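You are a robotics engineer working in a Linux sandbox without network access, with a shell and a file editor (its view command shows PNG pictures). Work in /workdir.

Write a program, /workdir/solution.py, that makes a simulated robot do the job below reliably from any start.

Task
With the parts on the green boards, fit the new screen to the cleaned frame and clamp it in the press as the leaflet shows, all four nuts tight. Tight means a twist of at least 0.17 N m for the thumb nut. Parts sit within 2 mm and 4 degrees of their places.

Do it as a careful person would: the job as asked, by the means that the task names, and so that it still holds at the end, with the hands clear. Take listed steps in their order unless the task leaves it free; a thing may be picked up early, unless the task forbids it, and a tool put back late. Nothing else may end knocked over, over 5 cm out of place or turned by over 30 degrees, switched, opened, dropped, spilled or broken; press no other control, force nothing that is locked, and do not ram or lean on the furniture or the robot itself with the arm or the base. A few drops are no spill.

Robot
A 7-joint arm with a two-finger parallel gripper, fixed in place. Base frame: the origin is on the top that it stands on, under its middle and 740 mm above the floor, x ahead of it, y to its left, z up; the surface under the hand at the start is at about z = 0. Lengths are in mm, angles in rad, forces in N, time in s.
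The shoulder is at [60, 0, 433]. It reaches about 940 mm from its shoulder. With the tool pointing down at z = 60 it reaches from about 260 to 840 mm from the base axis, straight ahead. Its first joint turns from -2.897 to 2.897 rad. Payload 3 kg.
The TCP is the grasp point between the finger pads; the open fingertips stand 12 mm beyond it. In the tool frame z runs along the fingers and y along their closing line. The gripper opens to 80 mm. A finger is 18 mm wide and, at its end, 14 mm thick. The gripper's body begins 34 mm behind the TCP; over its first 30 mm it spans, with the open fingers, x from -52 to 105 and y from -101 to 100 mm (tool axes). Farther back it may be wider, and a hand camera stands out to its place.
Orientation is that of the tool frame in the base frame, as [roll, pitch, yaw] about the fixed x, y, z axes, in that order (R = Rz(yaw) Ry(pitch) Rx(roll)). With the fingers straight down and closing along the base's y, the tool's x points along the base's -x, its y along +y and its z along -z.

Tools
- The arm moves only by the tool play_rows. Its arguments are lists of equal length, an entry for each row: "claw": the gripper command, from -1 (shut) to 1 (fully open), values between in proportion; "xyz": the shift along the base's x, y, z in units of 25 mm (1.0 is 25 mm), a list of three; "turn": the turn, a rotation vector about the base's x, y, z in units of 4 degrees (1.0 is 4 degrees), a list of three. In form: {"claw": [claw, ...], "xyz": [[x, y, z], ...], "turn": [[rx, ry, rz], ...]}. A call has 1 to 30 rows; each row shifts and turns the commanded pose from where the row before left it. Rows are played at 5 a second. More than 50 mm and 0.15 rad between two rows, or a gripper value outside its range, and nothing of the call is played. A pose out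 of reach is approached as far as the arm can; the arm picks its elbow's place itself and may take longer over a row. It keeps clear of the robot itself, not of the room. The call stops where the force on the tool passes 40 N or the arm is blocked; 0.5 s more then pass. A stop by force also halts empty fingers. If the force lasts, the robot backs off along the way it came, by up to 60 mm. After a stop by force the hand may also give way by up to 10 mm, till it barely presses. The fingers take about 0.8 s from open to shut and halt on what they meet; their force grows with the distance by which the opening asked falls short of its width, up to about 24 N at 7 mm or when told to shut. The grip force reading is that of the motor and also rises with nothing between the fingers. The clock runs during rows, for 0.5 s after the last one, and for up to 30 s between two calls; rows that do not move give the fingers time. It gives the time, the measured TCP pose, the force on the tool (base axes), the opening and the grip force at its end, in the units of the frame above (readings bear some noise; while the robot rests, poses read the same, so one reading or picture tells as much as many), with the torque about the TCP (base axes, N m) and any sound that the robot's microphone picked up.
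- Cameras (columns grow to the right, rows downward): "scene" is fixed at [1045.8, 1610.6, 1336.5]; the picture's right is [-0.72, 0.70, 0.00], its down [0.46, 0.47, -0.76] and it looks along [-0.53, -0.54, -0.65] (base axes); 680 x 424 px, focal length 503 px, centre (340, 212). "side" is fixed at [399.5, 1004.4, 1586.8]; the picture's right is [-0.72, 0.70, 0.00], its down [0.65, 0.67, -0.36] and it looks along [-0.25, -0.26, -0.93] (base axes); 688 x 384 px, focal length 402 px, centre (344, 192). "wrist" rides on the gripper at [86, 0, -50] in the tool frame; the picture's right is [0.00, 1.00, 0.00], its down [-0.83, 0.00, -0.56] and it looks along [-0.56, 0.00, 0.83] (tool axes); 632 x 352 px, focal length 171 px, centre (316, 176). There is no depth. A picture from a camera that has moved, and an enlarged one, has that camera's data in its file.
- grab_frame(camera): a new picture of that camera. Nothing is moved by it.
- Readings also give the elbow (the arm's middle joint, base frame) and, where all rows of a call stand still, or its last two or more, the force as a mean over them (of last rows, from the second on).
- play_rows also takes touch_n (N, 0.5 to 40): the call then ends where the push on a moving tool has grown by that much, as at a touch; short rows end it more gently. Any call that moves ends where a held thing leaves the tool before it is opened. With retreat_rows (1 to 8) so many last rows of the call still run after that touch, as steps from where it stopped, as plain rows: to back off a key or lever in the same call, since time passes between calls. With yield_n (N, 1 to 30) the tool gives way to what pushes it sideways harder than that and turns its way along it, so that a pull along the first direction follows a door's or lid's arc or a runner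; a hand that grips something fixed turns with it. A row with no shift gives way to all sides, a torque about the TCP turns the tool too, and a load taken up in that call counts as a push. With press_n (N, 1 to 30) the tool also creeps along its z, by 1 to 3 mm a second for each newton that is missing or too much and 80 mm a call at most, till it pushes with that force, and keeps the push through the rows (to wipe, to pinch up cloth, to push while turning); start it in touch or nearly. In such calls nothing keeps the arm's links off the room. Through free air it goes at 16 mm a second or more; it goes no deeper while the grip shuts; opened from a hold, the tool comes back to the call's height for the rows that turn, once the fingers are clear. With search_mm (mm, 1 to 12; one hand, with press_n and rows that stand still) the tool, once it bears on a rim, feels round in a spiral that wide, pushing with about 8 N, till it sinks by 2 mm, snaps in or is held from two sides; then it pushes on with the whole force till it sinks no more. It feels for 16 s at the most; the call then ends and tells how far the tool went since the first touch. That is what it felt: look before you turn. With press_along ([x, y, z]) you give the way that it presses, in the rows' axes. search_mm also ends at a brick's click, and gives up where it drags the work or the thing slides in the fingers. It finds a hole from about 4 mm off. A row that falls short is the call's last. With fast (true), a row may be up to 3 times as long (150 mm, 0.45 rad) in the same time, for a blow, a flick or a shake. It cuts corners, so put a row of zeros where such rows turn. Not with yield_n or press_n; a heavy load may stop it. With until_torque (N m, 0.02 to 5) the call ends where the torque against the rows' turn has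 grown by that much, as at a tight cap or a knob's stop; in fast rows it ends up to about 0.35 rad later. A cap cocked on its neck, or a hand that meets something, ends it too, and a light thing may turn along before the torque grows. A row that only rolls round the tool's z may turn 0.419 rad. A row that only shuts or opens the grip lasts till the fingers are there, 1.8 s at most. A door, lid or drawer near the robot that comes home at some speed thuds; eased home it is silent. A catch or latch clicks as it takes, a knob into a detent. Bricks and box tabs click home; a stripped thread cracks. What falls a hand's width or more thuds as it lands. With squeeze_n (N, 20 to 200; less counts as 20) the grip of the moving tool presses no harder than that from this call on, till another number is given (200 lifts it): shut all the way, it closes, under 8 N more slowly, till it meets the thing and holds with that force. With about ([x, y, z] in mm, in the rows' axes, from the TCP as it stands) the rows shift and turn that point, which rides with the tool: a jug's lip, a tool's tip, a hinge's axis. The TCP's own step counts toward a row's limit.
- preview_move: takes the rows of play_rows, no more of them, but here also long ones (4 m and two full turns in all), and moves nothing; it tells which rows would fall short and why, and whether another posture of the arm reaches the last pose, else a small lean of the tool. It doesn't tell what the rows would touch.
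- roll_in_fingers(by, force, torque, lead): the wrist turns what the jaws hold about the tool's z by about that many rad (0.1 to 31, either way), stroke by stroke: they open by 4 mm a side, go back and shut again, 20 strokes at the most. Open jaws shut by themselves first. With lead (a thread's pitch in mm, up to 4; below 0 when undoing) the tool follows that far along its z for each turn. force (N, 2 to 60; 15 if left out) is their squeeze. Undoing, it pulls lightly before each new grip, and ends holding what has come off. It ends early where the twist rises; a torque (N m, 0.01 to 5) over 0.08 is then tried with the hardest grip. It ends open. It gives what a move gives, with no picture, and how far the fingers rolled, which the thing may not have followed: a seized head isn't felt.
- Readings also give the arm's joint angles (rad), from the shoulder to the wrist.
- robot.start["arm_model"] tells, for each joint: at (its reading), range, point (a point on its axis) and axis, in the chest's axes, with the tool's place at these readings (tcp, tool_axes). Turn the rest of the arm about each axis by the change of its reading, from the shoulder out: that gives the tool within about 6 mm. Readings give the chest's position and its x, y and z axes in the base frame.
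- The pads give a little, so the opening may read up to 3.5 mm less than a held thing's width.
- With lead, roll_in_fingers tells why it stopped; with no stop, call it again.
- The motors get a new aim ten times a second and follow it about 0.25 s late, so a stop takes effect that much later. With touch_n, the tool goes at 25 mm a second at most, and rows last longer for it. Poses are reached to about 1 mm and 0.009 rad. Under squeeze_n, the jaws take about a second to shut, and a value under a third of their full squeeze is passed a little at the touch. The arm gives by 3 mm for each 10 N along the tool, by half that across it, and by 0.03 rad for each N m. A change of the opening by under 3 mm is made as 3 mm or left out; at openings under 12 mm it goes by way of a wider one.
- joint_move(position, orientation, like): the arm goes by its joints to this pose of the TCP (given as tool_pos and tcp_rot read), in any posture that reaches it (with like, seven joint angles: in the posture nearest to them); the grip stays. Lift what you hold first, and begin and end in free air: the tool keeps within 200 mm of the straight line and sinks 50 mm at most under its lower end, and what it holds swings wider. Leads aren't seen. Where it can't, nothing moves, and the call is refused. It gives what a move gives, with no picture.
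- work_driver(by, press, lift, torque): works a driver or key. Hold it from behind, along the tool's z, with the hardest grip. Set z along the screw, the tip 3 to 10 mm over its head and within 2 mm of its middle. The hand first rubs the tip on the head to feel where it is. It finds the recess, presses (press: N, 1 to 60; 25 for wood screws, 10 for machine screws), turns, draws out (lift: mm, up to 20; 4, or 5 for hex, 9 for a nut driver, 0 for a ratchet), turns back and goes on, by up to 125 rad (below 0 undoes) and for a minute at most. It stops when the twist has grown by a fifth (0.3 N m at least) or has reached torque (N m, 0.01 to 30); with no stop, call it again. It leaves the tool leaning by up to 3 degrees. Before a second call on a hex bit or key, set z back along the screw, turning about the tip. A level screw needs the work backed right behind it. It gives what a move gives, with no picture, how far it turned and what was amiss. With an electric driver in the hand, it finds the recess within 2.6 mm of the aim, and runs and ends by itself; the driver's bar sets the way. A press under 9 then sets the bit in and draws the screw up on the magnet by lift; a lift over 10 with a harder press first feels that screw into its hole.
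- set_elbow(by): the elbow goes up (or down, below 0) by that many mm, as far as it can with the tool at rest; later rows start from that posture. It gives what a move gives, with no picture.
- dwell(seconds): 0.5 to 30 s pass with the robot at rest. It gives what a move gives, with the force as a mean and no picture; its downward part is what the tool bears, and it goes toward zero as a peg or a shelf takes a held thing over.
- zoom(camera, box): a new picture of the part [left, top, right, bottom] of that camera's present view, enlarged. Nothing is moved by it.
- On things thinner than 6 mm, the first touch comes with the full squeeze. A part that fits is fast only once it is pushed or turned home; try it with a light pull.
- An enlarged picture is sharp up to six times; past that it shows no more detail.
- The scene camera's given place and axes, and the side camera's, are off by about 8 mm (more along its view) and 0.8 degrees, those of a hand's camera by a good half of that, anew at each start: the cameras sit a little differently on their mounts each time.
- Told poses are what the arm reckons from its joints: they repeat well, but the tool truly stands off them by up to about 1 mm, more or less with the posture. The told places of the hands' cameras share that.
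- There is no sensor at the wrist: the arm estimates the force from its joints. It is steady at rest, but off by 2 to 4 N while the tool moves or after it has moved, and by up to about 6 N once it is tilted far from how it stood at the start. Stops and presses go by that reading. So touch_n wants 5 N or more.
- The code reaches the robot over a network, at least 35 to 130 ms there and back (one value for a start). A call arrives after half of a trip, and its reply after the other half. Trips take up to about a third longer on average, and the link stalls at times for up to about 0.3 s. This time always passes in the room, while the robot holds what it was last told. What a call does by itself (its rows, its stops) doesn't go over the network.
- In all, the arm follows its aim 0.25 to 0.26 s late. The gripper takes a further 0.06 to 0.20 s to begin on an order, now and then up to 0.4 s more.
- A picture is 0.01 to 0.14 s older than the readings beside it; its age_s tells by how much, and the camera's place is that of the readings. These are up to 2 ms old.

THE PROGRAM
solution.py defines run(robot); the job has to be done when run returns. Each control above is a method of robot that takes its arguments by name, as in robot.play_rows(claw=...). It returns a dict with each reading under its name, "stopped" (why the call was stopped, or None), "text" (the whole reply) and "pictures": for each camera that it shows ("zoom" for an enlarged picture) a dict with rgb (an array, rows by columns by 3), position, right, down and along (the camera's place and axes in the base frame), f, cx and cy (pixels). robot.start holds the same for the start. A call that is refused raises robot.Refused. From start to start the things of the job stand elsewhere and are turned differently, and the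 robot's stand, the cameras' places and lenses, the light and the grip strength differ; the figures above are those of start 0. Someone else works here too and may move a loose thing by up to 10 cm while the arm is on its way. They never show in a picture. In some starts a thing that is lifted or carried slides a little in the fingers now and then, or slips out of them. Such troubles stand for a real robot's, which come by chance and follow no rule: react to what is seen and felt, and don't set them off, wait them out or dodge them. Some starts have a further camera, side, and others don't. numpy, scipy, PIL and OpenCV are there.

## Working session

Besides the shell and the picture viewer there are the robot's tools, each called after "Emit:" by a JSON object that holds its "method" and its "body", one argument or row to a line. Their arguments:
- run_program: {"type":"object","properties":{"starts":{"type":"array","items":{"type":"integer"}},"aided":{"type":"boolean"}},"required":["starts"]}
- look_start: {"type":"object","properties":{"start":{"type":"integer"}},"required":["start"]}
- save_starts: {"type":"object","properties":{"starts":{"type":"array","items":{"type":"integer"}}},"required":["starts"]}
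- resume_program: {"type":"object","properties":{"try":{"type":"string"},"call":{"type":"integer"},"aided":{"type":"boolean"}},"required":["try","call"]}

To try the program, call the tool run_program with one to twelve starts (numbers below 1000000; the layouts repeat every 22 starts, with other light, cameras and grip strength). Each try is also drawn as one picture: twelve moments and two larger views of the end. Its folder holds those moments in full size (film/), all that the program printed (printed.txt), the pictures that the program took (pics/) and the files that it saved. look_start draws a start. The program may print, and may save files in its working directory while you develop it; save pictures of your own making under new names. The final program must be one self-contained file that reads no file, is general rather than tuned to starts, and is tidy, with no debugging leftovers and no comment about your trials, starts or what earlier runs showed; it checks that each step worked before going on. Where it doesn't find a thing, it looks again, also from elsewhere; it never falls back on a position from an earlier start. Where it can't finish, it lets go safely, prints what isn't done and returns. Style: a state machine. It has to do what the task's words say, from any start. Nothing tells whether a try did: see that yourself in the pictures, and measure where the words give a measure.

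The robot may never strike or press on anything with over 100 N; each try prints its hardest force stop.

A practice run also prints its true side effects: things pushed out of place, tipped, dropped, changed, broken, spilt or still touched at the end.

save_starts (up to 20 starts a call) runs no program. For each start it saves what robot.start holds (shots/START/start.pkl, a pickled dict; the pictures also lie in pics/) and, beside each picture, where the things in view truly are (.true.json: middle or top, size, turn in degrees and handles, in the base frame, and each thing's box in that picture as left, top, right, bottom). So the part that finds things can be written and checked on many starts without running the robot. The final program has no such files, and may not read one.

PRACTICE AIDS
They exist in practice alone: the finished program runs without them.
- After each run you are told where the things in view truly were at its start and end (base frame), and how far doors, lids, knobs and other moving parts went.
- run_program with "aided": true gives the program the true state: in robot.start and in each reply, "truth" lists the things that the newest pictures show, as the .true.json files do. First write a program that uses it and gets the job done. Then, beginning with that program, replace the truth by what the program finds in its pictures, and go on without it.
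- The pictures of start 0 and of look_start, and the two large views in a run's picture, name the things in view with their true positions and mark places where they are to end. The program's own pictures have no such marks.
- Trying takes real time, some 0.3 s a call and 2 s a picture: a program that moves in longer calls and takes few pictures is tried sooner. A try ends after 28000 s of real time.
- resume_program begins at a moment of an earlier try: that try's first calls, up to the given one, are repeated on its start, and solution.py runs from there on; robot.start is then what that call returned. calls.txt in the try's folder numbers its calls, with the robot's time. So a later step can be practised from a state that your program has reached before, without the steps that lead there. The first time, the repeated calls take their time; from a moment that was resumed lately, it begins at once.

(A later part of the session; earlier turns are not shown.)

```bash
cd /workdir && cat src/a_geometry.py src/c_things.py src/g_hand.py
```

```text
import copy
import functools
import itertools

import cv2
import numpy as np
from scipy.sparse import coo_matrix
from scipy.sparse.csgraph import connected_components
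from scipy.spatial import ConvexHull, cKDTree
from scipy.spatial.transform import Rotation

# ----------------------------------------------------------------------------------------------
# Geometry. Poses are 4 x 4 matrices, lengths are in mm.
# ----------------------------------------------------------------------------------------------

X, Y, Z = np.eye(3)


def unit(v):
    v = np.asarray(v, float)
    return v / np.maximum(np.linalg.norm(v, axis=-1, keepdims=True), 1e-12)


def pose(position=(0, 0, 0), axes=np.eye(3)):
    result = np.eye(4)
    result[:3, :3], result[:3, 3] = axes, position
    return result


def shift(x=0.0, y=0.0, z=0.0):
    return pose((x, y, z))


def turn(axis, degrees):
    return pose(axes=Rotation.from_rotvec(unit(axis) * np.radians(degrees)).as_matrix())


def nudge(step):
    """The pose made of a shift step[:3] and a rotation vector step[3:]."""
    return pose(step[:3], Rotation.from_rotvec(step[3:]).as_matrix())


def inverse(p):
    return pose(-p[:3, :3].T @ p[:3, 3], p[:3, :3].T)


def place(p, points):
    return np.asarray(points, float) @ p[:3, :3].T + p[:3, 3]


def difference(goal, now):
    """The shift and the rotation vector, in base axes, that take one pose to another."""
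    rotation = Rotation.from_matrix(goal[:3, :3] @ now[:3, :3].T).as_rotvec()
    return np.r_[goal[:3, 3] - now[:3, 3], rotation]


def moved(p, step):
    """A pose shifted and turned about its own origin by a step in base axes."""
    return pose(p[:3, 3] + step[:3], Rotation.from_rotvec(step[3:]).as_matrix() @ p[:3, :3])


def angle(a, b):
    return np.degrees(np.arccos(np.clip(unit(a) @ unit(b), -1, 1)))


def heading(v):
    return np.degrees(np.arctan2(v[1], v[0]))


def wrap(degrees, period=360):
    return (degrees + period / 2) % period - period / 2


def upright(p):
    """A pose turned about its origin, by the shortest way, until its z points up."""
    axis = np.cross(p[:3, 2], Z) if p[2, 2] > -0.999 else p[:3, 1]
    return moved(p, np.r_[0, 0, 0, unit(axis) * np.radians(tilt(p))])


def tilt(p):
    return angle(p[:3, 2], Z)


def tool_down(yaw, pitch=0.0):
    """Fingers down and the camera looking along yaw; pitch lifts the camera's side."""
    return turn(Z, yaw) @ turn(Y, 180 + pitch)


def grid(xs, ys, z=0.0):
    points = np.full((len(ys), len(xs), 3), float(z))
    points[..., 0], points[..., 1] = xs, np.reshape(ys, (-1, 1))
    return points


# ----------------------------------------------------------------------------------------------
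# The things of the job. The press's frame lies on its top, with x along the arrow; a part's
# frame lies in its middle, with the axes that it has in the press.
# ----------------------------------------------------------------------------------------------

DARK, GLASS, NOT_GLASS, PALE, GREY, YELLOW, ORANGE, RED, GREEN, BLUE = range(10)


def corners(x, y):
    return [(x, y), (-x, y), (-x, -y), (x, -y)]


STUDS, STUD_HEIGHT = corners(52.2, 41.1), 33.0
PRESS_OUTLINE = rectangle(184.8, 108.6, 6)
READER_POCKET, EARPIECE_POCKET, SELFIE_POCKET = (-43.9, 0), (57.9, -16), (57.9, 0)
FRAME_FLOOR, FRAME_RIM = 2.75, 3.9


def press_model():
    arrow = np.array([(0, -3), (8, -3), (8, -7.5), (18.5, 0), (8, 7.5), (8, 3), (0, 3)]) + (12.95, 44.2)
    model = mark(PRESS_OUTLINE, -1.06, 5, -1) + mark(arrow, 0, 2, 1) + patch(arrow, 0, 2, YELLOW)
    model += patch(rectangle(170, 70), 0, 12, DARK)
    for hole, stud in zip(corners(76.85, 15.05), STUDS):
        model += mark(circle(5.1, hole), 0, 2, -1) + mark(circle(4.1, stud), STUD_HEIGHT, 2)
    return model


def press_points():
    """The press as an obstacle."""
    model = patch(PRESS_OUTLINE, 0, 3) + wall(PRESS_OUTLINE, -12, 0.5, 2)
    for stud, rib in zip(STUDS, corners(31, 32.5)):
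        model += wall(circle(6, stud), 0, STUD_HEIGHT, 1.5) + patch(circle(6, stud), STUD_HEIGHT, 1)
        model += patch(rectangle(18, 3, 0, rib), 6.3, 1)
    return model.skin[:, POINT]


def stop_model():
    model = solid(rectangle(16, 49.9, 2.2), -1.35, 8.5, 2, YELLOW) + core(7.2, 24.2, -0.8, 8.2)
    for y in (-15.05, 15.05):
        model += solid(circle(4.7, (0, y)), -7.6, -1.5, 1.5, GREY)
    return model


def frame_model():
    bay = [(-53.6, -23.15), (28.05, -23.15), (28.05, 23.15), (-53.6, 23.15),
           (-53.6, 9.3), (-34.85, 9.3), (-34.85, -9.3), (-53.6, -9.3)]
    dark = [np.array(bay), rectangle(17.45, 47.4, 1.5, (40.8, 0)), rectangle(8.7, 11.5, 2, (57.7, 17.4))]
    pockets = [rectangle(11.4, 12.4, 0, READER_POCKET), rectangle(7.4, 13.4, 0, EARPIECE_POCKET),
               rectangle(9.4, 9.4, 0, SELFIE_POCKET)]
    sheet = rectangle(120.6, 52.4, 2.5, (2.7, 0))
    recess = rectangle(133.4, 57.4, 6.8)
    model = solid(rectangle(136, 60, 8.2), -4, FRAME_RIM, 4, holes=[recess]) + mark(recess, FRAME_RIM, 5, -1)
    model += mark(sheet, FRAME_FLOOR, 3, 1) + patch(sheet, FRAME_FLOOR, 4, PALE, holes=dark + pockets)
    model += patch(dark[0], FRAME_FLOOR, 9, DARK)
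    return sum((mark(outline, FRAME_FLOOR, 2.5, -1) for outline in dark + pockets), model)


def lens_model(length, width, lens, height, colour):
    model = solid(rectangle(length, width, 0.3), -1.8, 2, 1, colour, holes=[circle(lens + 0.5)])
    model += patch(circle(lens - 1.5), height, 1, GLASS) + patch(circle(lens - 1.5), -1.8, 1, NOT_GLASS, -Z)
    return model + mark(circle(lens), height, 0.7, -1)


def earpiece_model():
    grille = rectangle(5.2, 11.2)
    model = solid(rectangle(6.9, 12.9, 0.3), -1.9, 1.9, 1, DARK, -1, [grille])
    return model + mark(grille, 1.9, 1, 1) + patch(grille, 1.9, 1.5, PALE) + patch(grille, -1.9, 1, DARK, -Z)


def screen_model():
    outline, tab = rectangle(133, 57, 6.6), rectangle(9.35, 12.6, 2, (59.8, -17.6))
    model = mark(outline, 1, 3, -1) + patch(outline, 1, 9, DARK, holes=[tab]) + patch(outline, 1, 4)
    return model + wall(outline, -1, 1, 2) + mark(tab, 1, 1.5) + patch(tab, 1, 2, RED)


def sleeve_model():
    model = solid(circle(13.9), -8, 8, 1.5, PALE, holes=[circle(8.3)])
    for side in (1, -1):
        model += mark(circle(8.3), 8 * side, 1.5, -1, side * Z) + mark(circle(6.55), 7.25 * side, 1, -1, side * Z)
    return model


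def plate_model():
    model = solid(rectangle(137.8, 103.8, 6), -15, -7, 4) + solid(circle(21.8), -7, 15.2, 2.5, DARK, -1)
    return sum((mark(circle(7.1, stud), -7, 2) for stud in STUDS), model + core(7, 7, -7, 15))


def nut_model():
    bore = [circle(7.5)]
    model = solid(circle(24.2), -3.5, 7.5, 2, YELLOW, holes=bore) + solid(circle(14), -7.5, -3.5, 2, YELLOW, holes=bore)
    model += mark(bore[0], 7.5, 1.2, -1) + mark(bore[0], -7.5, 1.2, -1, -Z)
    return model + core(8.3, 8.3, -3.2, 7.2) + core(8.3, 8.3, -3.2, 7.2).at(turn(Z, 45))


def board(length, width, z, gap):
    """The green board around a part that lies in its own place."""
    return skin_model(along(rectangle(length + 2 * gap, width + 2 * gap, gap), z, gap / 3)[0], Z, GREEN)


def leans(axes, angles):
    return [turn(axis, degrees) for axis in axes for degrees in angles]


def rolls(axis, angles, z):
    return [shift(z=z) @ turn(axis, degrees) @ shift(z=-z) for degrees in angles]


class Part:
    """A kind of part.

    folds: into how many like pieces a full turn about its z falls (0: it is round).
    sign: the colour, or the heights above the bench, by which it is first noticed.
    leans: how it may lie if it isn't upright. twins: other poses in which it looks much the same.
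    body: the length, width, bottom and top of what the fingers hold.
    bite: how far below that top the fingertips should be.
    entry: how far above its seat it first meets something. drop: from how far it may be let go.
    floor: the height, from its seated middle, of what the fingertips would land on.
    rests: the tilts at which it stays put on the bench. home: what is around it in its own place.
    """

    def __init__(self, name, model, folds, sign, leans, body, bite, entry, drop, floor,
                 rests=(0,), twins=(), home=None):
        self.name, self.model, self.folds, self.sign, self.leans = name, model, folds, sign, leans
        self.body, self.bite, self.entry, self.drop, self.floor = body, bite, entry, drop, floor
        self.rests, self.twins, self.home = rests, twins, home
        self.points = np.vstack([model.edges[:, POINT], model.skin[:, POINT]])
        self.low, self.high = self.points.min(0), self.points.max(0)
        self.radius = np.linalg.norm(self.points, axis=1).max()
        self.large, self.tiny, self.thin = self.radius > 50, self.radius < 10, body[3] - body[2] < 5

    def turns_at(self, rest, step):
        """The ways to lie at a tilt."""
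        span = 360 if rest % 180 else 360 / self.folds if self.folds else 1
        return [turn(Z, yaw) @ turn(Y, rest) for yaw in np.arange(0, span, step)]

    def leaning_turns(self, step):
        return [turn(Z, yaw) @ lean for lean in self.leans for yaw in np.arange(0, 360, step)]

    def like_turns(self):
        return [turn(Z, yaw) for yaw in np.arange(0, 360, 360 / (self.folds or 24))]

    def box(self, where):
        middle, half = box(self.low, self.high)
        return where @ middle, half


PRESS, PRESS_POINTS = press_model(), press_points()
SLANTS, TUMBLES = leans((X, Y), (8, -8)), leans((X, Y), (25, 50, 90)) + [turn(X, 180)]
STOP = Part("end stop", stop_model(), 2, YELLOW, leans([Y], (25, 70, 135, 180)) + leans([X], (15, 90)),
            (16, 50, -1.1, 8.5), bite=7, entry=7, drop=3, floor=-1.4, rests=(0, 50, 90), twins=rolls(Y, (90, 180, 270), 3.7))
FRAME = Part("frame", frame_model(), 1, (5, 30), SLANTS,
             (120, 60, -4, FRAME_RIM), bite=4.5, entry=10, drop=0, floor=-4.2, twins=[turn(Z, 180)])
READER = Part("fingerprint reader", lens_model(10.9, 11.9, 5.9, 2.1, ORANGE), 2, ORANGE, TUMBLES,
              (11, 12, -1.8, 2), bite=2.3, entry=4, drop=3.5, floor=2, rests=(0, 90), twins=[turn(Z, 90), turn(X, 180)])
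EARPIECE = Part("earpiece", earpiece_model(), 2, (-1, 30), TUMBLES, (7, 13, -1.9, 1.9), bite=2.2, entry=4, drop=6, floor=2,
                rests=(0, 90), twins=[turn(X, 180)], home=board(7, 13, -2, 5))
SELFIE = Part("selfie camera", lens_model(8.7, 8.7, 6.5, 2.45, PALE), 4, (-1, 30), TUMBLES, (9, 9, -1.8, 2),
              bite=2.4, entry=4, drop=4.5, floor=2.3, rests=(0, 90), twins=[turn(X, 180)], home=board(9, 9, -2, 5))
SCREEN = Part("screen", screen_model(), 1, (1, 30), SLANTS,
              (118, 57, -1, 1), bite=1.6, entry=1.2, drop=2.2, floor=0.25, twins=[turn(Z, 180)])
PAD = Part("pad", solid(rectangle(126, 52, 6), -2.4, 3.2, 4, RED), 2, RED, SLANTS,
           (112, 52, -3.2, 3.2), bite=4.5, entry=0, drop=0, floor=-3.4)
SLEEVE = Part("sleeve", sleeve_model(), 0, (9, 32), leans([Y], (25, 50, 70, 90)),
              (14, 14, -8, 8), bite=8, entry=33, drop=5, floor=-8, rests=(0, 90))
PLATE = Part("plate", plate_model(), 2, (26, 62), SLANTS, (22, 22, -7, 15.2), bite=16, entry=17, drop=0, floor=-7)
NUT = Part("thumb nut", nut_model(), 0, YELLOW, leans([Y], (20, 43, 65, 90, 135, 180)),
           (24.5, 24.5, -3.5, 7.5), bite=9, entry=9, drop=0, floor=-7.5, rests=(0, 90), twins=rolls(Y, [180], 2))
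KINDS = (STOP, FRAME, READER, EARPIECE, SELFIE, SCREEN, PAD, SLEEVE, PLATE, NUT)

# The leaflet's steps: each part, what it is placed by (the press or the frame), and its seat there.
CROSSWISE = [STUDS[i] for i in (0, 2, 1, 3)]
STEPS = ([(STOP, PRESS, (x, 0, 1.5)) for x in (-76.85, 76.85)]
         + [(FRAME, PRESS, (0, 0, 4.3)),
            (READER, FRAME, (*READER_POCKET, FRAME_FLOOR - 2)),
            (EARPIECE, FRAME, (*EARPIECE_POCKET, FRAME_FLOOR - 2)),
            (SELFIE, FRAME, (*SELFIE_POCKET, FRAME_FLOOR - 2.3)),
            (SCREEN, FRAME, (0, 0, FRAME_FLOOR + 0.9)),
            (PAD, FRAME, (0, 0, FRAME_FLOOR + 5.3))]
         + [(SLEEVE, PRESS, (*stud, 8)) for stud in STUDS]
         + [(PLATE, PRESS, (0, 0, 31))]
         + [(NUT, PRESS, (*stud, 31.5)) for stud in CROSSWISE])


# ----------------------------------------------------------------------------------------------
# The robot's own shape and reach.
# ----------------------------------------------------------------------------------------------

TIP = 12.0
HAND_BOXES = [box((-32, -101, -110), (32, 101, -34)), box((-53, -35, -90), (-32, 35, -44)),
              box((32, -30, -100), (97, 30, -48)), box((97, -30, -100), (112, 30, -60)),
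              box((-62, -62, -300), (62, 62, -110))]


def finger_boxes(opening, tip=TIP):
    steps = ((9, 0, 14.4, -6.5, tip), (10, 4, 20, -14, -6.5), (11, 8, 26, -34, -14))
    return [box((-x, side * (opening / 2 + inner), back), (x, side * (opening / 2 + outer), front))
            for x, inner, outer, back, front in steps for side in (1, -1)]


def finger_model(opening):
    """The edges of the fingers that the wrist camera sees, in the tool's frame."""
    lines = (((9.0, 9.39, -5.5), (9.0, 9.39, 8.2), Y, -1), ((8.87, 14.29, -5.5), (8.87, 14.29, 8.2), Y, 0),
             ((9.0, 1.5, 9.17), (9.0, 8.4, 9.17), Z, -1), ((-8.0, 1.5, -6.22), (-8.0, 7.0, -6.22), -Z, -1),
             ((9.2, 17.0, -8.63), (10.24, 23.51, -20.0), Y, 0))
    model = Model()
    for start, end, outward, contrast in lines:
        model += edge_model(np.linspace(start, end, 12), unit(np.subtract(end, start)), X, X, outward, 0, contrast)
    model += skin_model(np.linspace((9, 3, -4), (9, 7, 7), 8), X, DARK)
    model = model.at(shift(y=opening / 2))
    return model + model.at(np.diag([1.0, -1, 1, 1]))


class Chain:
    """The arm's kinematics, for telling what is in easy reach."""

    def __init__(self, start):
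        model, chest = start["arm_model"], np.array(start["chest position"])
        self.at, self.axes = np.array(model["at"]), unit(model["axis"])
        self.points = np.array(model["point"]) + chest
        self.low, self.high = np.transpose(model["range"])
        self.tool = pose(model["tcp"] + chest, Rotation.from_matrix(np.transpose(model["tool_axes"])).as_matrix())
        self.shoulder = self.points[0]

    def forward(self, joints):
        """The tool's pose and how it moves with each joint."""
        link, points, axes = np.eye(4), [], []
        rotations = Rotation.from_rotvec(self.axes * (joints - self.at)[:, None]).as_matrix()
        for rotation, point, axis in zip(rotations, self.points, self.axes):
            points.append(place(link, point))
            axes.append(link[:3, :3] @ axis)
            link = link @ pose(point - rotation @ point, rotation)
        tool = link @ self.tool
        return tool, np.c_[np.cross(axes, tool[:3, 3] - points), axes].T

    def polar(self, tool):
        """A tool pose as bearing, radius, height, the wrist's twist, and lean (three numbers)."""
        away = tool[:3, 3] - self.shoulder
        lean = unit(np.cross(-Z, tool[:3, 2])) * np.radians(angle(-Z, tool[:3, 2]))
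        yaw = heading(Rotation.from_rotvec(-lean).apply(-tool[:3, 0]))
        return np.r_[heading(away), np.hypot(*away[:2]), tool[2, 3], wrap(yaw - heading(away) - 45) + 45, lean]

    def unpolar(self, values):
        bearing, radius, height, twist = values[:4]
        position = self.shoulder * (1, 1, 0) + place(turn(Z, bearing), (radius, 0, height))
        return nudge(np.r_[position, values[4:]]) @ tool_down(bearing + twist)

    def twist_cost(self, tool):
        """Grows toward the ends of the wrist's turn, where the elbow would swing aside."""
        return max(abs(self.polar(tool)[3] - 45) - 100, 0) / 12

    def solve(self, goal):
        """Joint angles with the elbow up that hold the tool at a pose; None if it is out of reach."""
        values = self.polar(goal)
        joints = np.array([np.radians(values[0]), 0.5, 0, 2.0, 0, 0.7, -np.radians(values[3])])
        across = place(turn(Z, values[0]), Y)
        in_plane = self.unpolar(np.r_[values[:4], across * (across @ values[4:])])
        weights = np.array([1, 1, 1, 300, 300, 300])
        low, high = self.low + (0.1, 0.1, 0.1, 0.55, 0.1, 0.02, 0.15), self.high - (0.1, 0.1, 0.1, 0.02, 0.1, 0.1, 0.15)
        for target, rounds in ((in_plane, 8), (goal, 30)):
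            for _ in range(rounds):
                tool, change = self.forward(joints)
                error, change = difference(target, tool) * weights, change * weights[:, None]
                if np.linalg.norm(error) < 0.5:
                    break
                held = ((joints <= low) | (joints >= high)) * 1e4
                step = np.linalg.solve(change.T @ change + np.diag(50 + held), change.T @ error)
                joints = np.clip(joints + step * min(1, 0.4 / abs(step).max()), low, high)
        return joints if np.linalg.norm(error) < 0.5 else None
```

```bash
cd /workdir && cat src/h_arm.py src/i_bench.py
```

```text
class Trouble(Exception):
    """Something didn't go as planned; the step is tried again."""


class Dropped(Trouble):
    """The held thing has left the fingers."""


class Blocked(Trouble):
    """The hand has met something where the way was thought to be free."""


class Obstructed(Trouble):
    """The held part has landed on something short of its place."""


class OutOfReach(Trouble):
    """There is no clear way to a place."""


class Arm:
    """Moves the tool and works the fingers. Every move starts from the measured pose."""

    def __init__(self, robot):
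        self.robot, self.chain = robot, Chain(robot.start)
        self.claw, self.holding = 1.0, False
        self.read(robot.start)

    def read(self, reply):
        self.reply = reply
        self.tool = pose(reply["tool_pos"], Rotation.from_euler("xyz", reply["tcp_rot"]).as_matrix())
        self.joints, self.opening = np.array(reply["joint angles"]), reply["opening"]
        self.force = np.array(reply["ft_force"])
        if self.holding and (self.opening < 2 or "left the" in (reply["stopped"] or "")):
            self.holding = False
            raise Dropped("the part has left the fingers")
        return reply["stopped"]

    def play(self, steps, **options):
        """Plays steps of six numbers as rows. Gives why they were stopped, if they were."""
        for first in range(0, len(steps), 30):
            rows = np.array(steps[first:first + 30])
            stopped = self.read(self.robot.play_rows(claw=[self.claw] * len(rows), xyz=(rows[:, :3] / 25).tolist(),
                                                     turn=(np.degrees(rows[:, 3:]) / 4).tolist(), **options))
            if stopped:
                return stopped
        return None

    def steps_through(self, goals, stride):
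        steps, last = [], self.tool
        for goal in goals:
            step = difference(goal, last)
            count = int(max(np.linalg.norm(step[:3]) / stride, np.linalg.norm(step[3:]) / 0.14)) + 1
            steps, last = steps + [step / count] * count, goal
        return steps

    def move(self, *goals, stride=48.0):
        """Moves through free air. If something is in the way, it backs away from that."""
        for way in (goals, goals[-1:]):
            steps = self.steps_through(way, stride)
            ends = self.tool[:3, 3] + np.cumsum(steps, 0)[:, :3]
            stopped = self.play(steps)
            if stopped:
                last = steps[np.linalg.norm(ends - self.tool[:3, 3], axis=1).argmin()]
                self.play([-last * min(1, 20 / (np.linalg.norm(last[:3]) + 1e-6))])
                raise Blocked(f"a move was {stopped}")
            miss = np.linalg.norm(self.tool[:3, 3] - goals[-1][:3, 3])
            if miss < 3:
                return
            if miss > 15:
                break
        raise Trouble("a move fell short")

    def rise(self, height, stride=48.0):
        self.move(shift(z=height) @ self.tool, stride=stride)

    def feel(self, goal, stride=1.0, touch=7.0):
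        """Moves slowly until it gets there or touches something. Tells whether it touched.

        The force is only an estimate, so a stop counts once the tool gets no farther on a second go.
        """
        for attempt in range(6):
            before = self.tool[:3, 3]
            stopped = self.play(self.steps_through([goal], stride), touch_n=touch)
            left, went = (np.linalg.norm(self.tool[:3, 3] - point) for point in (goal[:3, 3], before))
            if not stopped or left < 0.8:
                return bool(stopped) or left > 1.5
            if attempt and went < 1:
                break
            stride = min(stride, 0.7)
        return True

    def press(self, force, rows=6, **options):
        """Pushes down with a force for a while, and eases off again. Gives the tool's pose under the push."""
        self.play([np.zeros(6)] * rows, press_n=force, press_along=[0, 0, -1], **options)
        pressed = self.tool
        self.play([np.r_[0, 0, 0.3 * np.clip(self.force[2] - 1, 0, force), 0, 0, 0]])
        return pressed

    def sound(self, goal):
        """Lowers the tool until it bears on something at about a pose. Gives how far above the pose that is."""
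        self.feel(shift(z=-1) @ goal, 1.0, 6.0)
        return (self.press(6) - goal)[2, 3]

    def settle(self, goal, points, tolerance, tries=12, slack=0.5):
        """Corrects the pose until points of the tool's frame are within tolerance of their
        places sideways, and within slack in height."""
        for _ in range(tries):
            errors = place(goal, points) - place(self.tool, points)
            if np.hypot(*errors[:, :2].T).max() < tolerance and abs(errors[:, 2].mean()) < slack:
                return
            self.move(moved(self.tool, 0.8 * difference(goal, self.tool)))

    def set_opening(self, opening):
        claw, self.holding = float(np.clip(opening / 40 - 1, -1, 1)), False
        if claw != self.claw:
            self.claw = claw
            self.play([np.zeros(6)])

    def take_posture(self, goal):
        """Goes by the joints to a pose in free air, with the elbow up."""
        joints = self.chain.solve(goal)
        if joints is not None:
            orientation = Rotation.from_matrix(goal[:3, :3]).as_euler("xyz")
            self.read(self.robot.joint_move(position=goal[:3, 3].tolist(), orientation=orientation.tolist(),
                                            like=joints.tolist()))

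    def raise_elbow(self):
        if abs(self.joints[2]) > 0.3:
            self.read(self.robot.set_elbow(by=200))

    def can_follow(self, stations):
        """Asks the robot whether it could go through the stations, from where it is."""
        poses = [self.tool] + self.arcs(self.tool, stations, 200, 0.6)
        poses = [poses[int(round(i))] for i in np.linspace(0, len(poses) - 1, min(len(poses), 31))]
        rows = np.array([difference(b, a) for a, b in zip(poses, poses[1:])])
        try:
            reply = self.robot.preview_move(claw=[self.claw] * len(rows), xyz=(rows[:, :3] / 25).tolist(),
                                            turn=(np.degrees(rows[:, 3:]) / 4).tolist())
        except self.robot.Refused:
            return False
        return "fall short" not in reply["text"]

    def arcs(self, start, stations, *strides):
        return [p for a, b in zip([start] + stations, stations) for p in self.arc(a, b, *strides)]

    def arc(self, start, goal, stride=44.0, turning_stride=0.135):
        """Poses that swing round the base from start to goal, the way that the wrist can turn."""
        a, b = self.chain.polar(start), self.chain.polar(goal)
        change = abs(b - a)
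        length = np.linalg.norm((np.radians(change[0]) * max(a[1], b[1]), change[1], change[2]))
        turning = np.radians(abs((b - a)[0] + (b - a)[3])) + np.linalg.norm(change[4:])
        count = int(max(length / stride, turning / turning_stride)) + 1
        return [self.chain.unpolar(a + (b - a) * (i + 1) / count) for i in range(count)]


class Camera:
    """The wrist camera. Its true place on the hand is measured on the fingers and the press."""

    WIDE, MIDDLE = (120, 0, 512, 218), (160, 45, 472, 219)

    def __init__(self, arm):
        self.arm = arm
        self.lens = picture = arm.robot.start["pictures"]["wrist"]
        axes = Rotation.from_matrix(np.c_[picture["right"], picture["down"], picture["along"]]).as_matrix()
        self.mount = inverse(arm.tool) @ pose(picture["position"], axes)
        self.white = white_of(picture)
        self.finger_views = []

    def view(self, picture):
        return View(picture, self.arm.tool @ self.mount, self.arm.tool, self.white)

    def zoom(self, bounds):
        return self.view(self.arm.robot.zoom(camera="wrist", box=[float(b) for b in bounds])["pictures"]["zoom"])

    def shoot(self, points):
        """An enlarged picture that holds the given points."""
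        whole = self.view(self.lens)
        pixels = np.clip(whole.project(np.asarray(points)), 0, whole.size)
        shape = whole.size / whole.size[0]
        size = shape * np.clip((np.ptp(pixels, axis=0) / shape).max(), whole.size[0] / 6, whole.size[0])
        corner = np.clip((pixels.min(0) + pixels.max(0) - size) / 2, 0, whole.size - size)
        return self.zoom(np.r_[corner, corner + size])

    def shoot_around(self, middle, radius):
        return self.shoot(middle + radius * np.array([X, -X, Y, -Y]) @ self.arm.tool[:3, :3].T)

    def look_at_fingers(self):
        """Keeps a picture of the empty fingers, and sets the camera's place by it."""
        fingers = finger_model(self.arm.opening)
        view = self.shoot(place(self.arm.tool, fingers.edges[:, POINT] * (1, 1.25, 1.6)))
        view.camera, view.tool, where = self.mount, np.eye(4), np.eye(4)
        if not self.finger_views:
            front = pose((9, 0, 0), np.c_[Y, Z, X])
            where = search(fingers.at(inverse(front)), [view], front, [np.eye(4)], (14, 18, 18), 1.0)[0][1] @ inverse(front)
        where, _ = fit(fingers, where, [view], (2, 1.5, 1, 0.7, 0.5), (30, 30, 30, 0.005, 0.005, 0.005))
        self.mount = inverse(where) @ self.mount
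        self.finger_views.append((view, fingers))

    def calibrate(self, model, where, views, reaches):
        """Fits the camera's place and the pose of a level thing together. Gives that pose."""
        for reach in reaches:
            matrix, pull = np.diag([0.01, 0.01, 0.01, 10, 10, 10, 0.01, 0.01, 0.01, 1e9, 1e9, 10]), np.zeros(12)
            for view, thing, moves in [(v, model.at(where), 1) for v in views] + [(*f, 0) for f in self.finger_views]:
                view.camera = view.tool @ self.mount
                points, planes, errors, weights = edge_equations(view, thing, reach if moves else 0.5)
                own = -lever(place(inverse(view.tool), points), planes @ view.tool[:3, :3], self.mount[:3, 3])
                change = np.c_[own, moves * lever(points, planes, where[:3, 3])]
                weights = weights * (min(view.scale(where[:3, 3]) / 2, 1) ** 2 if moves else 10)
                matrix += change.T @ (change * weights[:, None])
                pull -= change.T @ (weights * errors)
            step = np.linalg.solve(matrix, pull)
            self.mount, where = moved(self.mount, step[:6]), upright(moved(where, step[6:]))
        for view in views:
            view.camera = view.tool @ self.mount
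        return where


# ----------------------------------------------------------------------------------------------
# What stands on the bench, as points, and ways through the room that keep clear of it.
# ----------------------------------------------------------------------------------------------

STAND = box((-215, -145, 65), (155, 220, 105))


def thinned(points, cell):
    return points[np.unique(np.round(points / cell), axis=0, return_index=True)[1]]


def near(points, middle, radius):
    return points[np.hypot(*(points - middle)[:, :2].T) < radius]


def agreed(clouds, radius):
    """The points that the relief of another view bears out."""
    trees = [cKDTree(cloud) for cloud in clouds]
    kept = []
    for cloud in clouds:
        near = sum(np.isfinite(tree.query(cloud, [3], distance_upper_bound=radius)[0][:, 0]) for tree in trees)
        kept.append(cloud[near >= 2])
    return np.vstack(kept)


def clusters(points, gap):
    """The points in groups that lie more than a gap apart."""
    pairs = cKDTree(points).query_pairs(gap, output_type="ndarray")
    links = coo_matrix((np.ones(len(pairs)), pairs.T), (len(points),) * 2)
    count, labels = connected_components(links, directed=False)
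    return [points[labels == label] for label in range(count)]


def tall_things(points):
    """The outsides of leaflets and other large things, closed down to the bench."""
    hulls = [np.zeros((0, 3))]
    points = thinned(points[(points[:, 2] > 28) & (distance_to(points, [STAND]) > 25)], 5)
    for group in clusters(points, 12):
        if (group[:, 2] > 80).sum() > 100:
            hull = ConvexHull(np.vstack([group, group * (1, 1, 0)]), qhull_options="QJ")
            low, high = hull.min_bound - 20, hull.max_bound + 20
            cells = np.mgrid[low[0]:high[0]:7, low[1]:high[1]:7, 20:high[2]:7].reshape(3, -1).T
            outside = np.full(len(cells), -np.inf)
            for face in hull.equations:
                outside = np.maximum(outside, cells @ face[:3] + face[3])
            hulls.append(cells[abs(outside) < 5])
    return np.vstack(hulls)


def back_wall(press, things):
    """The wall that runs along the bench, taken to be close behind the things that stand on it."""
    behind = place(inverse(press), things)[:, 1].min(initial=-300) - 45
    return place(press, grid(np.arange(-700, 600, 20), np.arange(20, 760, 20), behind).reshape(-1, 3)[:, [0, 2, 1]])


def box_skin(middle, half, step):
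    outline = rectangle(2 * half[0], 2 * half[1])
    return place(middle, (wall(outline, -half[2], half[2], step) + patch(outline, half[2], step)).skin[:, POINT])


def robot_skin(shoulder):
    """The stand and the arm's foot."""
    return np.vstack([box_skin(*STAND, 8), wall(circle(150, shoulder[:2]), 105, shoulder[2] + 70, 12).skin[:, POINT]])


def lowest(tool, boxes):
    return min(place(tool, middle[:3, 3])[2] - abs(tool[2, :3] @ middle[:3, :3]) @ half for middle, half in boxes)


def clearance(tool, boxes, points, limit):
    """How far boxes of the tool's frame are from the bench and from points, up to a limit."""
    bottom = lowest(tool, boxes)
    local = place(inverse(tool), points[points[:, 2] > bottom - limit])
    result = min(bottom, limit)
    for middle, half in boxes:
        near = local[(abs(local - middle[:3, 3]) < abs(middle[:3, :3]) @ half + limit).all(1)]
        result = distance_to(near, [(middle, half)]).min(initial=result)
    return result
```

```bash
cd /workdir && cat src/j_scout.py src/l_finder.py
```

```text
class Scout:
    """Looks at the bench, keeps its map, and takes the hand from place to place."""

    HEADROOM = 60.0

    def __init__(self, arm, camera):
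        self.arm, self.camera = arm, camera
        self.press = self.frame = None
        self.tall = robot_skin(arm.chain.shoulder)
        self.low = np.zeros((0, 3))
        self.fitted = []
        self.surveys = []

    def press_points(self):
        """The press with all that has been fitted to it."""
        return np.vstack([place(self.press, PRESS_POINTS)] + [place(where, part.points) for part, where in self.fitted])

    def over(self, tool, height):
        """Two poses over a pose: the same, raised as far toward a height as the arm can, and one to
        swing from. That one keeps off the base, and doesn't lean where the wrist would flip."""
        chain = self.arm.chain
        values = chain.polar(tool)
        raised = [shift(z=rise) @ tool for rise in np.linspace(max(height - tool[2, 3], 0), 0, 6)]
        first = raised[0] if values[1] > 330 else next((p for p in raised if chain.solve(p) is not None), tool)
        values[1:3] = np.maximum(values[1:3], (300, height))
        values[4:] *= values[1] > 640
        return [first, chain.unpolar(values)]

    def way(self, start, goal, boxes, margin=10.0):
        """The stations of the lowest clear way between two poses; None if there is none."""
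        ends = [start, goal, self.over(start, 0)[1], self.over(goal, 0)[1]]
        headroom = self.HEADROOM + 10 * any(part is PLATE for part, _ in self.fitted)
        base = max(p[2, 3] - lowest(p, boxes) for p in ends) + headroom
        room = min(clearance(p, boxes, self.tall, margin) for p in (start, goal)) - 3
        for height in np.arange(max(base, min(start[2, 3], goal[2, 3])), 480, 30):
            stations = self.over(start, height) + self.over(goal, height)[::-1]
            if all(clearance(p, boxes, self.tall, margin) >= room for p in self.arm.arcs(start, stations, 15)):
                return stations + [goal]
        return None

    def can_visit(self, goals, boxes):
        """Whether there is a clear way through the goals that the arm can follow."""
        ways = [self.way(before, goal, boxes) for before, goal in zip([self.arm.tool] + goals, goals)]
        return None not in ways and self.arm.can_follow(sum(ways, []))

    def hand(self, load=()):
        return HAND_BOXES + finger_boxes(self.arm.opening) + list(load)

    def travel(self, goal, load=(), opening=None):
        """Goes up, across and down to a pose. The fingers may be set to an opening on top."""
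        arm = self.arm
        stations = self.way(arm.tool, goal, self.hand(load))
        if stations is None:
            raise OutOfReach("there is no clear way")
        if stations[0][2, 3] > arm.tool[2, 3] + 3:
            arm.move(stations[0])
        poses = [arm.tool] + arm.arcs(arm.tool, stations[1:-1])
        arm.move(*[p for last, p in zip(poses, poses[1:]) if abs(difference(p, last)).max() > 0.02] or stations[-2:-1])
        arm.raise_elbow()
        if opening is not None:
            arm.set_opening(opening)
        if not load:
            if stations[-2][2, 3] > goal[2, 3] + 1:
                arm.move(goal, stride=30)
        elif arm.feel(goal, 5, 8):
            raise Obstructed("something is in the way")

    def eye_at(self, point, yaw, pitch):
        """The tool's pose that has the camera at a point."""
        turned = tool_down(yaw, pitch)
        return shift(*(point - place(turned, self.camera.mount[:3, 3]))) @ turned

    def find_press(self):
        arm, camera = self.arm, self.camera
        arm.rise(max(400 - arm.tool[2, 3], 0))
        first = arm.chain.polar(arm.tool)[0]
        for bearing in sorted((first, 0, 60, -60, 120, -120), key=lambda b: abs(b - first)):
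            arm.take_posture(arm.chain.unpolar(np.r_[bearing, 450, 430, 0, 0, 0, 0]) @ turn(Y, 12))
            view = camera.zoom((60, 0, 572, 212))
            below = pose((*view.eye[:2], 12)) @ turn(Z, bearing) @ shift(x=120)
            for _, guess in search(PRESS, [view], below, leans([Z], range(0, 360, 5)), (330, 550, 0), 5.0, 3):
                close = camera.shoot_around(guess[:3, 3], 125)
                turns = leans([Z], np.r_[-8:9:2, 172:189:2])
                _, guess = search(PRESS, [close], guess, turns, (16, 16, 6), 2.0)[0]
                where, score = fit(PRESS, guess, [close], (4, 3, 2, 1.5, 1), (30, 30, 5, 0.003, 0.003, 1))
                if score > 0.4:
                    self.press = upright(where)
                    return
        raise Trouble("the press isn't to be seen")

    def overhead(self, eye, pitch):
        """A clear and reachable pose near the one that has the camera at a point; None if there is none."""
        tool = self.eye_at(eye, heading(-self.press[:3, 1]), pitch)
        away = (tool[:3, 3] - self.arm.chain.shoulder) * (1, 1, 0)
        tool = shift(*(unit(away) * np.clip(np.linalg.norm(away), 300, 760) - away)) @ tool
        for _ in range(12):
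            if self.arm.chain.solve(tool) is None:
                tool = shift(*(unit(away) * (20 if np.linalg.norm(away) < 450 else -20))) @ tool
            elif clearance(tool, self.hand(), self.tall, 20) < 20:
                tool = shift(z=30) @ tool
            else:
                return tool
        return None

    def pictures_from(self, eyes, pitch, bounds):
        views = []
        for tool in (self.overhead(eye, pitch) for eye in eyes):
            if tool is None or any(np.linalg.norm((tool - view.tool)[:3, 3]) < 40 for view in views):
                continue
            poses = self.arm.arc(self.arm.tool, tool)
            if views and all(clearance(p, self.hand(), self.tall, 15) >= 15 for p in poses):
                self.arm.move(*poses)
            else:
                self.travel(tool)
            views.append(self.camera.zoom(bounds))
        return views

    def fly_over(self, middle, columns, rows, height):
        spots = [(x, y, height) for i, y in enumerate(rows) for x in columns[::(-1) ** i]]
        eyes = place(pose(np.multiply(middle, (1, 1, 0)), self.press[:3, :3]), spots)
        return self.pictures_from(eyes, 25, self.camera.MIDDLE)

    def survey_bench(self, aside=0):
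        """Flies over the whole bench and maps it. The first time, it also notes what stands tall."""
        views = self.fly_over(self.press[:3, 3] + aside, (-340, -160, 20, 200), (280, 140, 0, -140), 420)
        if not self.surveys:
            eyes = place(self.press, ((-60, 60, 420), (-130, 60, 460), (-130, 130, 410), (-200, 60, 420)))
            fronts = self.pictures_from(eyes, -18, self.camera.WIDE)
            self.press = self.camera.calibrate(PRESS, self.press, views + fronts, (6, 4, 3, 2, 1.5))
            things = tall_things(agreed(relief(fronts, np.arange(-10, 310, 4.0), 2), 6))
            self.tall = np.vstack([self.tall, things, back_wall(self.press, things)])
        self.surveys.append(Survey(views, self.press[:3, 3], 620, bool(self.surveys)))
        self.low = thinned(agreed(self.surveys[-1].clouds, 3), 2)
        keep('survey', views, low=self.low, tall=self.tall, press=self.press, args=(self.press[:3, 3], 620, len(self.surveys) > 1)); say('survey', len(views))  #D

    def survey_around(self, middle, reach=170):
        """Looks over a part of the bench from lower down, and maps it anew."""
        views = self.fly_over(middle + 35 * self.press[:3, 1], (-90, 0, 90), (90, 0, -90), 250)
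        if len(views) > 2:
            self.surveys.append(Survey(views, middle, reach, True))
            fresh = near(thinned(agreed(self.surveys[-1].clouds, 2.5), 2), middle, reach)
            self.low = np.vstack([self.low[np.hypot(*(self.low - middle)[:, :2].T) > reach], fresh])
            keep('around', views, args=(middle, reach, True)); say('around', middle, len(views))  #D

    def in_sight(self, point, eye, margin):
        """Whether the line of sight to a point passes the tall things by a margin."""
        tall = near(self.tall, point, np.linalg.norm(eye - point) + margin)
        return cKDTree(np.linspace(eye, point, 40)).query(tall)[0].min(initial=np.inf) > margin

    def viewpoints(self, target, height, yaws=()):
        """Three clear and reachable poses from which the camera sees a point from different sides."""
        arm, boxes = self.arm, self.hand()
        now = heading(-arm.tool[:3, 0])
        patterns = ((0, ((-0.55, 0.4), (-0.55, -0.4), (0.03, 0))), (15, ((-0.45, 0.4), (-0.45, -0.4), (0.25, 0))),
                    (-20, ((-1.1, 0.35), (-1.1, -0.35), (-0.5, 0))))
        options = []
        for yaw, (pitch, offsets), aside, scale in itertools.product(
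                yaws if len(yaws) else now + np.arange(0, 360, 30), patterns, (0, 0.45, -0.45), (1, 1.25, 1.6, 2.2)):
            eyes = [target + place(turn(Z, yaw), (x, y + aside, 1)) * height * scale for x, y in offsets]
            tools = [self.eye_at(eye, yaw, pitch) for eye in eyes]
            cost = abs(wrap(yaw - now)) / 120 + abs(pitch) / 5 + 3 * abs(aside) + 6 * (scale - 1)
            options.append((cost + max(map(arm.chain.twist_cost, tools)), eyes, tools))
        for _, eyes, tools in sorted(options, key=lambda option: option[0]):
            if (all(clearance(shift(z=rise) @ tool, boxes, self.tall, 15) >= 15 for tool in tools for rise in (0, 50, 100))
                    and all(self.in_sight(target + 15 * Z, eye, 10) for eye in eyes)
                    and all(arm.chain.solve(tool) is not None for tool in tools)):
                tools.sort(key=lambda tool: np.linalg.norm((tool - arm.tool)[:3, 3]))
                if self.can_visit(tools, boxes):
                    return tools
        raise OutOfReach("there is no place to look from")

    def inspect(self, target, large, yaws=()):
        """Three close pictures of a place, for a large part or a small one."""
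        views = []
        for tool in self.viewpoints(target, 190 if large else 160, yaws):
            self.travel(tool)
            views.append(self.camera.shoot_around(target, 95 if large else 45))
        return views

    def measure_press(self):
        middle, camera = self.press[:3, 3], self.camera
        views = self.inspect(middle, True, [heading(-self.press[:3, 1]) + a for a in (0, 20, -20)])
        self.arm.set_opening(30)
        camera.look_at_fingers()
        self.arm.set_opening(80)
        views += self.inspect(middle, True, [heading(self.press[:3, 0]) + a for a in (0, 20, -20)])
        self.press = camera.calibrate(PRESS, self.press, views, (3, 2, 1.5, 1, 0.8, 0.6, 0.6))

    def forget(self, part, where):
        self.low = self.low[distance_to(self.low, [part.box(where)]) > 9]

    def note_obstacle(self, point):
        """Puts something that was felt near a point on the map."""
        self.low = np.vstack([self.low, patch(circle(40, point[:2]), 12, 4).skin[:, POINT]])

    def free_spots(self, part, wish, taken):
        """Level poses on the bench with room for a part, the handiest and the nearest to a wish first.
        taken: points that are known to belong to things."""
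        extents = [np.percentile(place(inverse(self.press), points), (2, 98), axis=0)
                   for points in (self.surveys[0].bare_top(), self.low[abs(self.low[:, 2]) < 4])]
        low, high = np.min(extents, (0, 1))[:2], np.max(extents, (0, 1))[:2]
        middles = grid(*(np.arange(a, b, 12) for a, b in zip(low, high)), -self.press[2, 3]).reshape(-1, 3)
        away = np.hypot(*(place(self.press, middles) - self.arm.chain.shoulder)[:, :2].T)
        middles, away = middles[(away > 330) & (away < 740)], away[(away > 330) & (away < 740)]
        solid_points = np.vstack([self.low[self.low[:, 2] > 2.5], self.press_points(), self.tall, taken])
        things, marks, tall = (cKDTree(place(inverse(self.press), points)[:, :2]) for points in (solid_points, self.low, self.tall))
        cost = np.linalg.norm(place(self.press, middles) - wish, axis=1) + 2 * np.maximum(abs(away - 540) - 80, 0)
        cost += 8 * np.maximum(160 - tall.query(middles[:, :2])[0], 0) + 4 * np.maximum(30 - marks.query(middles[:, :2])[0], 0)
        if part.large:
            footprint, margin = grid(*np.linspace(part.low, part.high, 13).T[:2]).reshape(-1, 3), 9
        else:
            footprint, margin = np.zeros((1, 3)), part.radius + 12
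        spots = []
        for turned in leans([Z], range(0, 180, 30) if part.large else [0]):
            covered = (middles[:, None] + place(turned, footprint))[..., :2]
            room = things.query(covered, distance_upper_bound=margin + 30)[0].min(1) - margin
            inside = np.minimum(covered - low, high - covered).min((1, 2)) - (0 if part.large else 50)
            total = cost + 5 * np.maximum(30 - room, 0) + 2 * np.maximum(30 - inside, 0)
            spots += [(total[i], self.press @ shift(*middles[i]) @ turned) for i in np.flatnonzero((room > 0) & (inside > 0))]
        return [spot for _, spot in sorted(spots, key=lambda spot: spot[0])]


# ----------------------------------------------------------------------------------------------
# Finding loose parts, and checking fitted ones.
# ----------------------------------------------------------------------------------------------

def take_note(notes, part):
    """Takes the oldest note on a kind of part from a list; None if there is none."""
    index = next((i for i, (other, _) in enumerate(notes) if other is part), None)
    return None if index is None else notes.pop(index)[1]


class Finder:
    """Follows leads to loose parts, and looks anew when the leads run out."""

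    CREDIBLE, CERTAIN = 0.33, 0.48

    def __init__(self, scout):
        self.scout = scout
        self.left, self.lost, self.missed, self.searched, self.strangers = [], [], [], [], []
        self.strayed = set()

    def leads(self, part):
        """The hunches that haven't been followed up since they were had, the best first."""
        known = [where[:3, 3] for other, where in self.scout.fitted + self.strangers if other is part]
        surveys = self.scout.surveys[:1 if part.home and part not in self.strayed else None]
        result = []
        for age, survey in enumerate(surveys):
            stale = known + [point for other, point, since in self.searched if other is part and since > age]
            result += [(score + survey.bias(where), where) for score, where in survey.hunches(part)
                       if all(np.hypot(*(where[:3, 3] - point)[:2]) > 4 + 0.5 * part.radius for point in stale)]
        return sorted(result, key=lambda lead: -lead[0])

    def on_press(self):
        """The small parts that lie loose on the press. Each is noted as left there."""
        def on_top(where):
            return (abs(place(inverse(self.scout.press), where[:3, 3])[:2]) < PRESS_OUTLINE.max(0)).all() and where[2, 3] > 11

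        found = []
        for part in (STOP, READER, SLEEVE, NUT):
            count = sum(other is part for other, _, _ in STEPS[len(self.scout.fitted):])
            for _, where in self.leads(part)[:count]:
                sighting = self.examine(part, where[:3, 3]) if on_top(where) else None
                if sighting is not None and on_top(sighting[0]):
                    found.insert(0, part)
                    self.left.insert(0, (part, sighting[0]))
        return found

    def left_points(self):
        """Points of the parts that have been set down on the bench."""
        return np.vstack([np.zeros((0, 3))] + [place(where, part.points) for part, where in self.left])

    def lose(self, part, point):
        """Notes that a part is astray somewhere near a point."""
        self.lost.append((part, point * (1, 1, 0)))
        self.strayed.add(part)

    def examine(self, part, point):
        """Looks closely for a part near a point. Gives its pose and the points around it, or None."""
        self.searched.append((part, point, len(self.scout.surveys)))
        yaws = ()
        for needed in (self.CERTAIN, self.CREDIBLE):
            try:
                views = self.scout.inspect(point, part.large, yaws)
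            except OutOfReach:
                return None
            where, belief = recognise(part, views, point)
            say('examine', part.name, point, '->', where[:3, 3], 'tilt %.0f belief %.2f' % (tilt(where), belief), truth_of(part, where))  #D
            keep('look ' + part.name, views, where=where, point=point)  #D
            if belief < 0.7 * self.CREDIBLE:
                return None
            if self.foreign(part, where, views):
                self.strangers.append((part, pose(point)))
                return None
            if belief >= needed:
                self.searched.append((part, where[:3, 3], len(self.scout.surveys)))
                return where, thinned(agreed(relief(views, np.arange(-4, 50, 1.0), 2), 1.5), 1.5)
            point, yaws = where[:3, 3], heading(-self.scout.arm.tool[:3, 0]) + np.arange(60, 301, 30)
        return None

    def foreign(self, part, where, views):
        """Whether what was seen is fitted already, or is a look-alike: a sleeve, or a part on a blue board."""
        if any(other is part and np.linalg.norm((where - seat)[:3, 3]) < 6 for other, seat in self.scout.fitted):
            return True
        if part.home is None:
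            return False
        if part is SELFIE and recognise(SLEEVE, views, where[:3, 3] - 5 * Z)[1] > credence(part, where, views):
            return True
        return colour_at(place(where, part.home.skin[:, POINT]), views, BLUE) > 0.5

    def find(self, part):
        """The pose of a loose part of a kind and the points around it."""
        scout, misses = self.scout, 0
        while misses < 18:
            strangers = len(self.strangers)
            score, where = np.inf, take_note(self.left, part)
            if where is None:
                if misses in (2, 5, 13) and any(other is part for other, _ in self.missed):
                    self.lose(part, take_note(self.missed, part))
                astray = take_note(self.lost, part)
                if astray is not None:
                    scout.survey_around(astray)
                if misses in (8, 15) or not self.leads(part):
                    scout.survey_bench(45 * place(turn(Z, 100 * len(scout.surveys)), X))
                score, where = next(iter(self.leads(part)), (0.0, None))
                say('leads', part.name, [round(float(s), 2) for s, _ in self.leads(part)[:7]])  #D
            if where is None:
                break
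            sighting = self.examine(part, where[:3, 3])
            if sighting is not None:
                return sighting
            if score == np.inf:
                self.lose(part, where[:3, 3])
            elif len(self.strangers) > strangers:
                continue
            else:
                self.missed.append((part, where[:3, 3]))
            misses += 1
        raise Trouble(f"no {part.name} is to be found")

    def measure(self, part, seat):
        """The pose of a part that should be in its seat, and whether it is."""
        views = self.scout.inspect(seat[:3, 3], part.large)
        boxes = [(seat @ shift(z=-1.5), np.array([12, 12, 2.5]))] if part.tiny else []
        leeway = (3, 3, 1, 0.002, 0.002, 0.1) if part.tiny else (3, 3, 3, 0.1, 0.1, 0.1)
        where, _ = fit(part.model, seat, views, (2, 1.5, 1, 0.8, 0.6), leeway, boxes)
        belief = credence(part, where, views, boxes)
        error = difference(inverse(seat) @ where, np.eye(4))
        say('check', part.name, error * S6, 'belief %.2f' % belief, truth_of(part, seat))  #D
        keep('check ' + part.name, views, where=where, seat=seat)  #D
        turned = np.degrees(np.linalg.norm(error[3:6 if part.folds else 5]))
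        placed = np.hypot(*error[:2]) < (3 if part.thin else 2) and abs(error[2]) < (2.5 if part.thin else 1.8)
        grille = part is EARPIECE and colour_at(place(where, grid((-1, 0, 1), range(-4, 5), 1.9).reshape(-1, 3)), views, PALE) > 0.5
        return where, (belief > 0.24 or grille) and placed and turned < (3 if part.large else 8)
```

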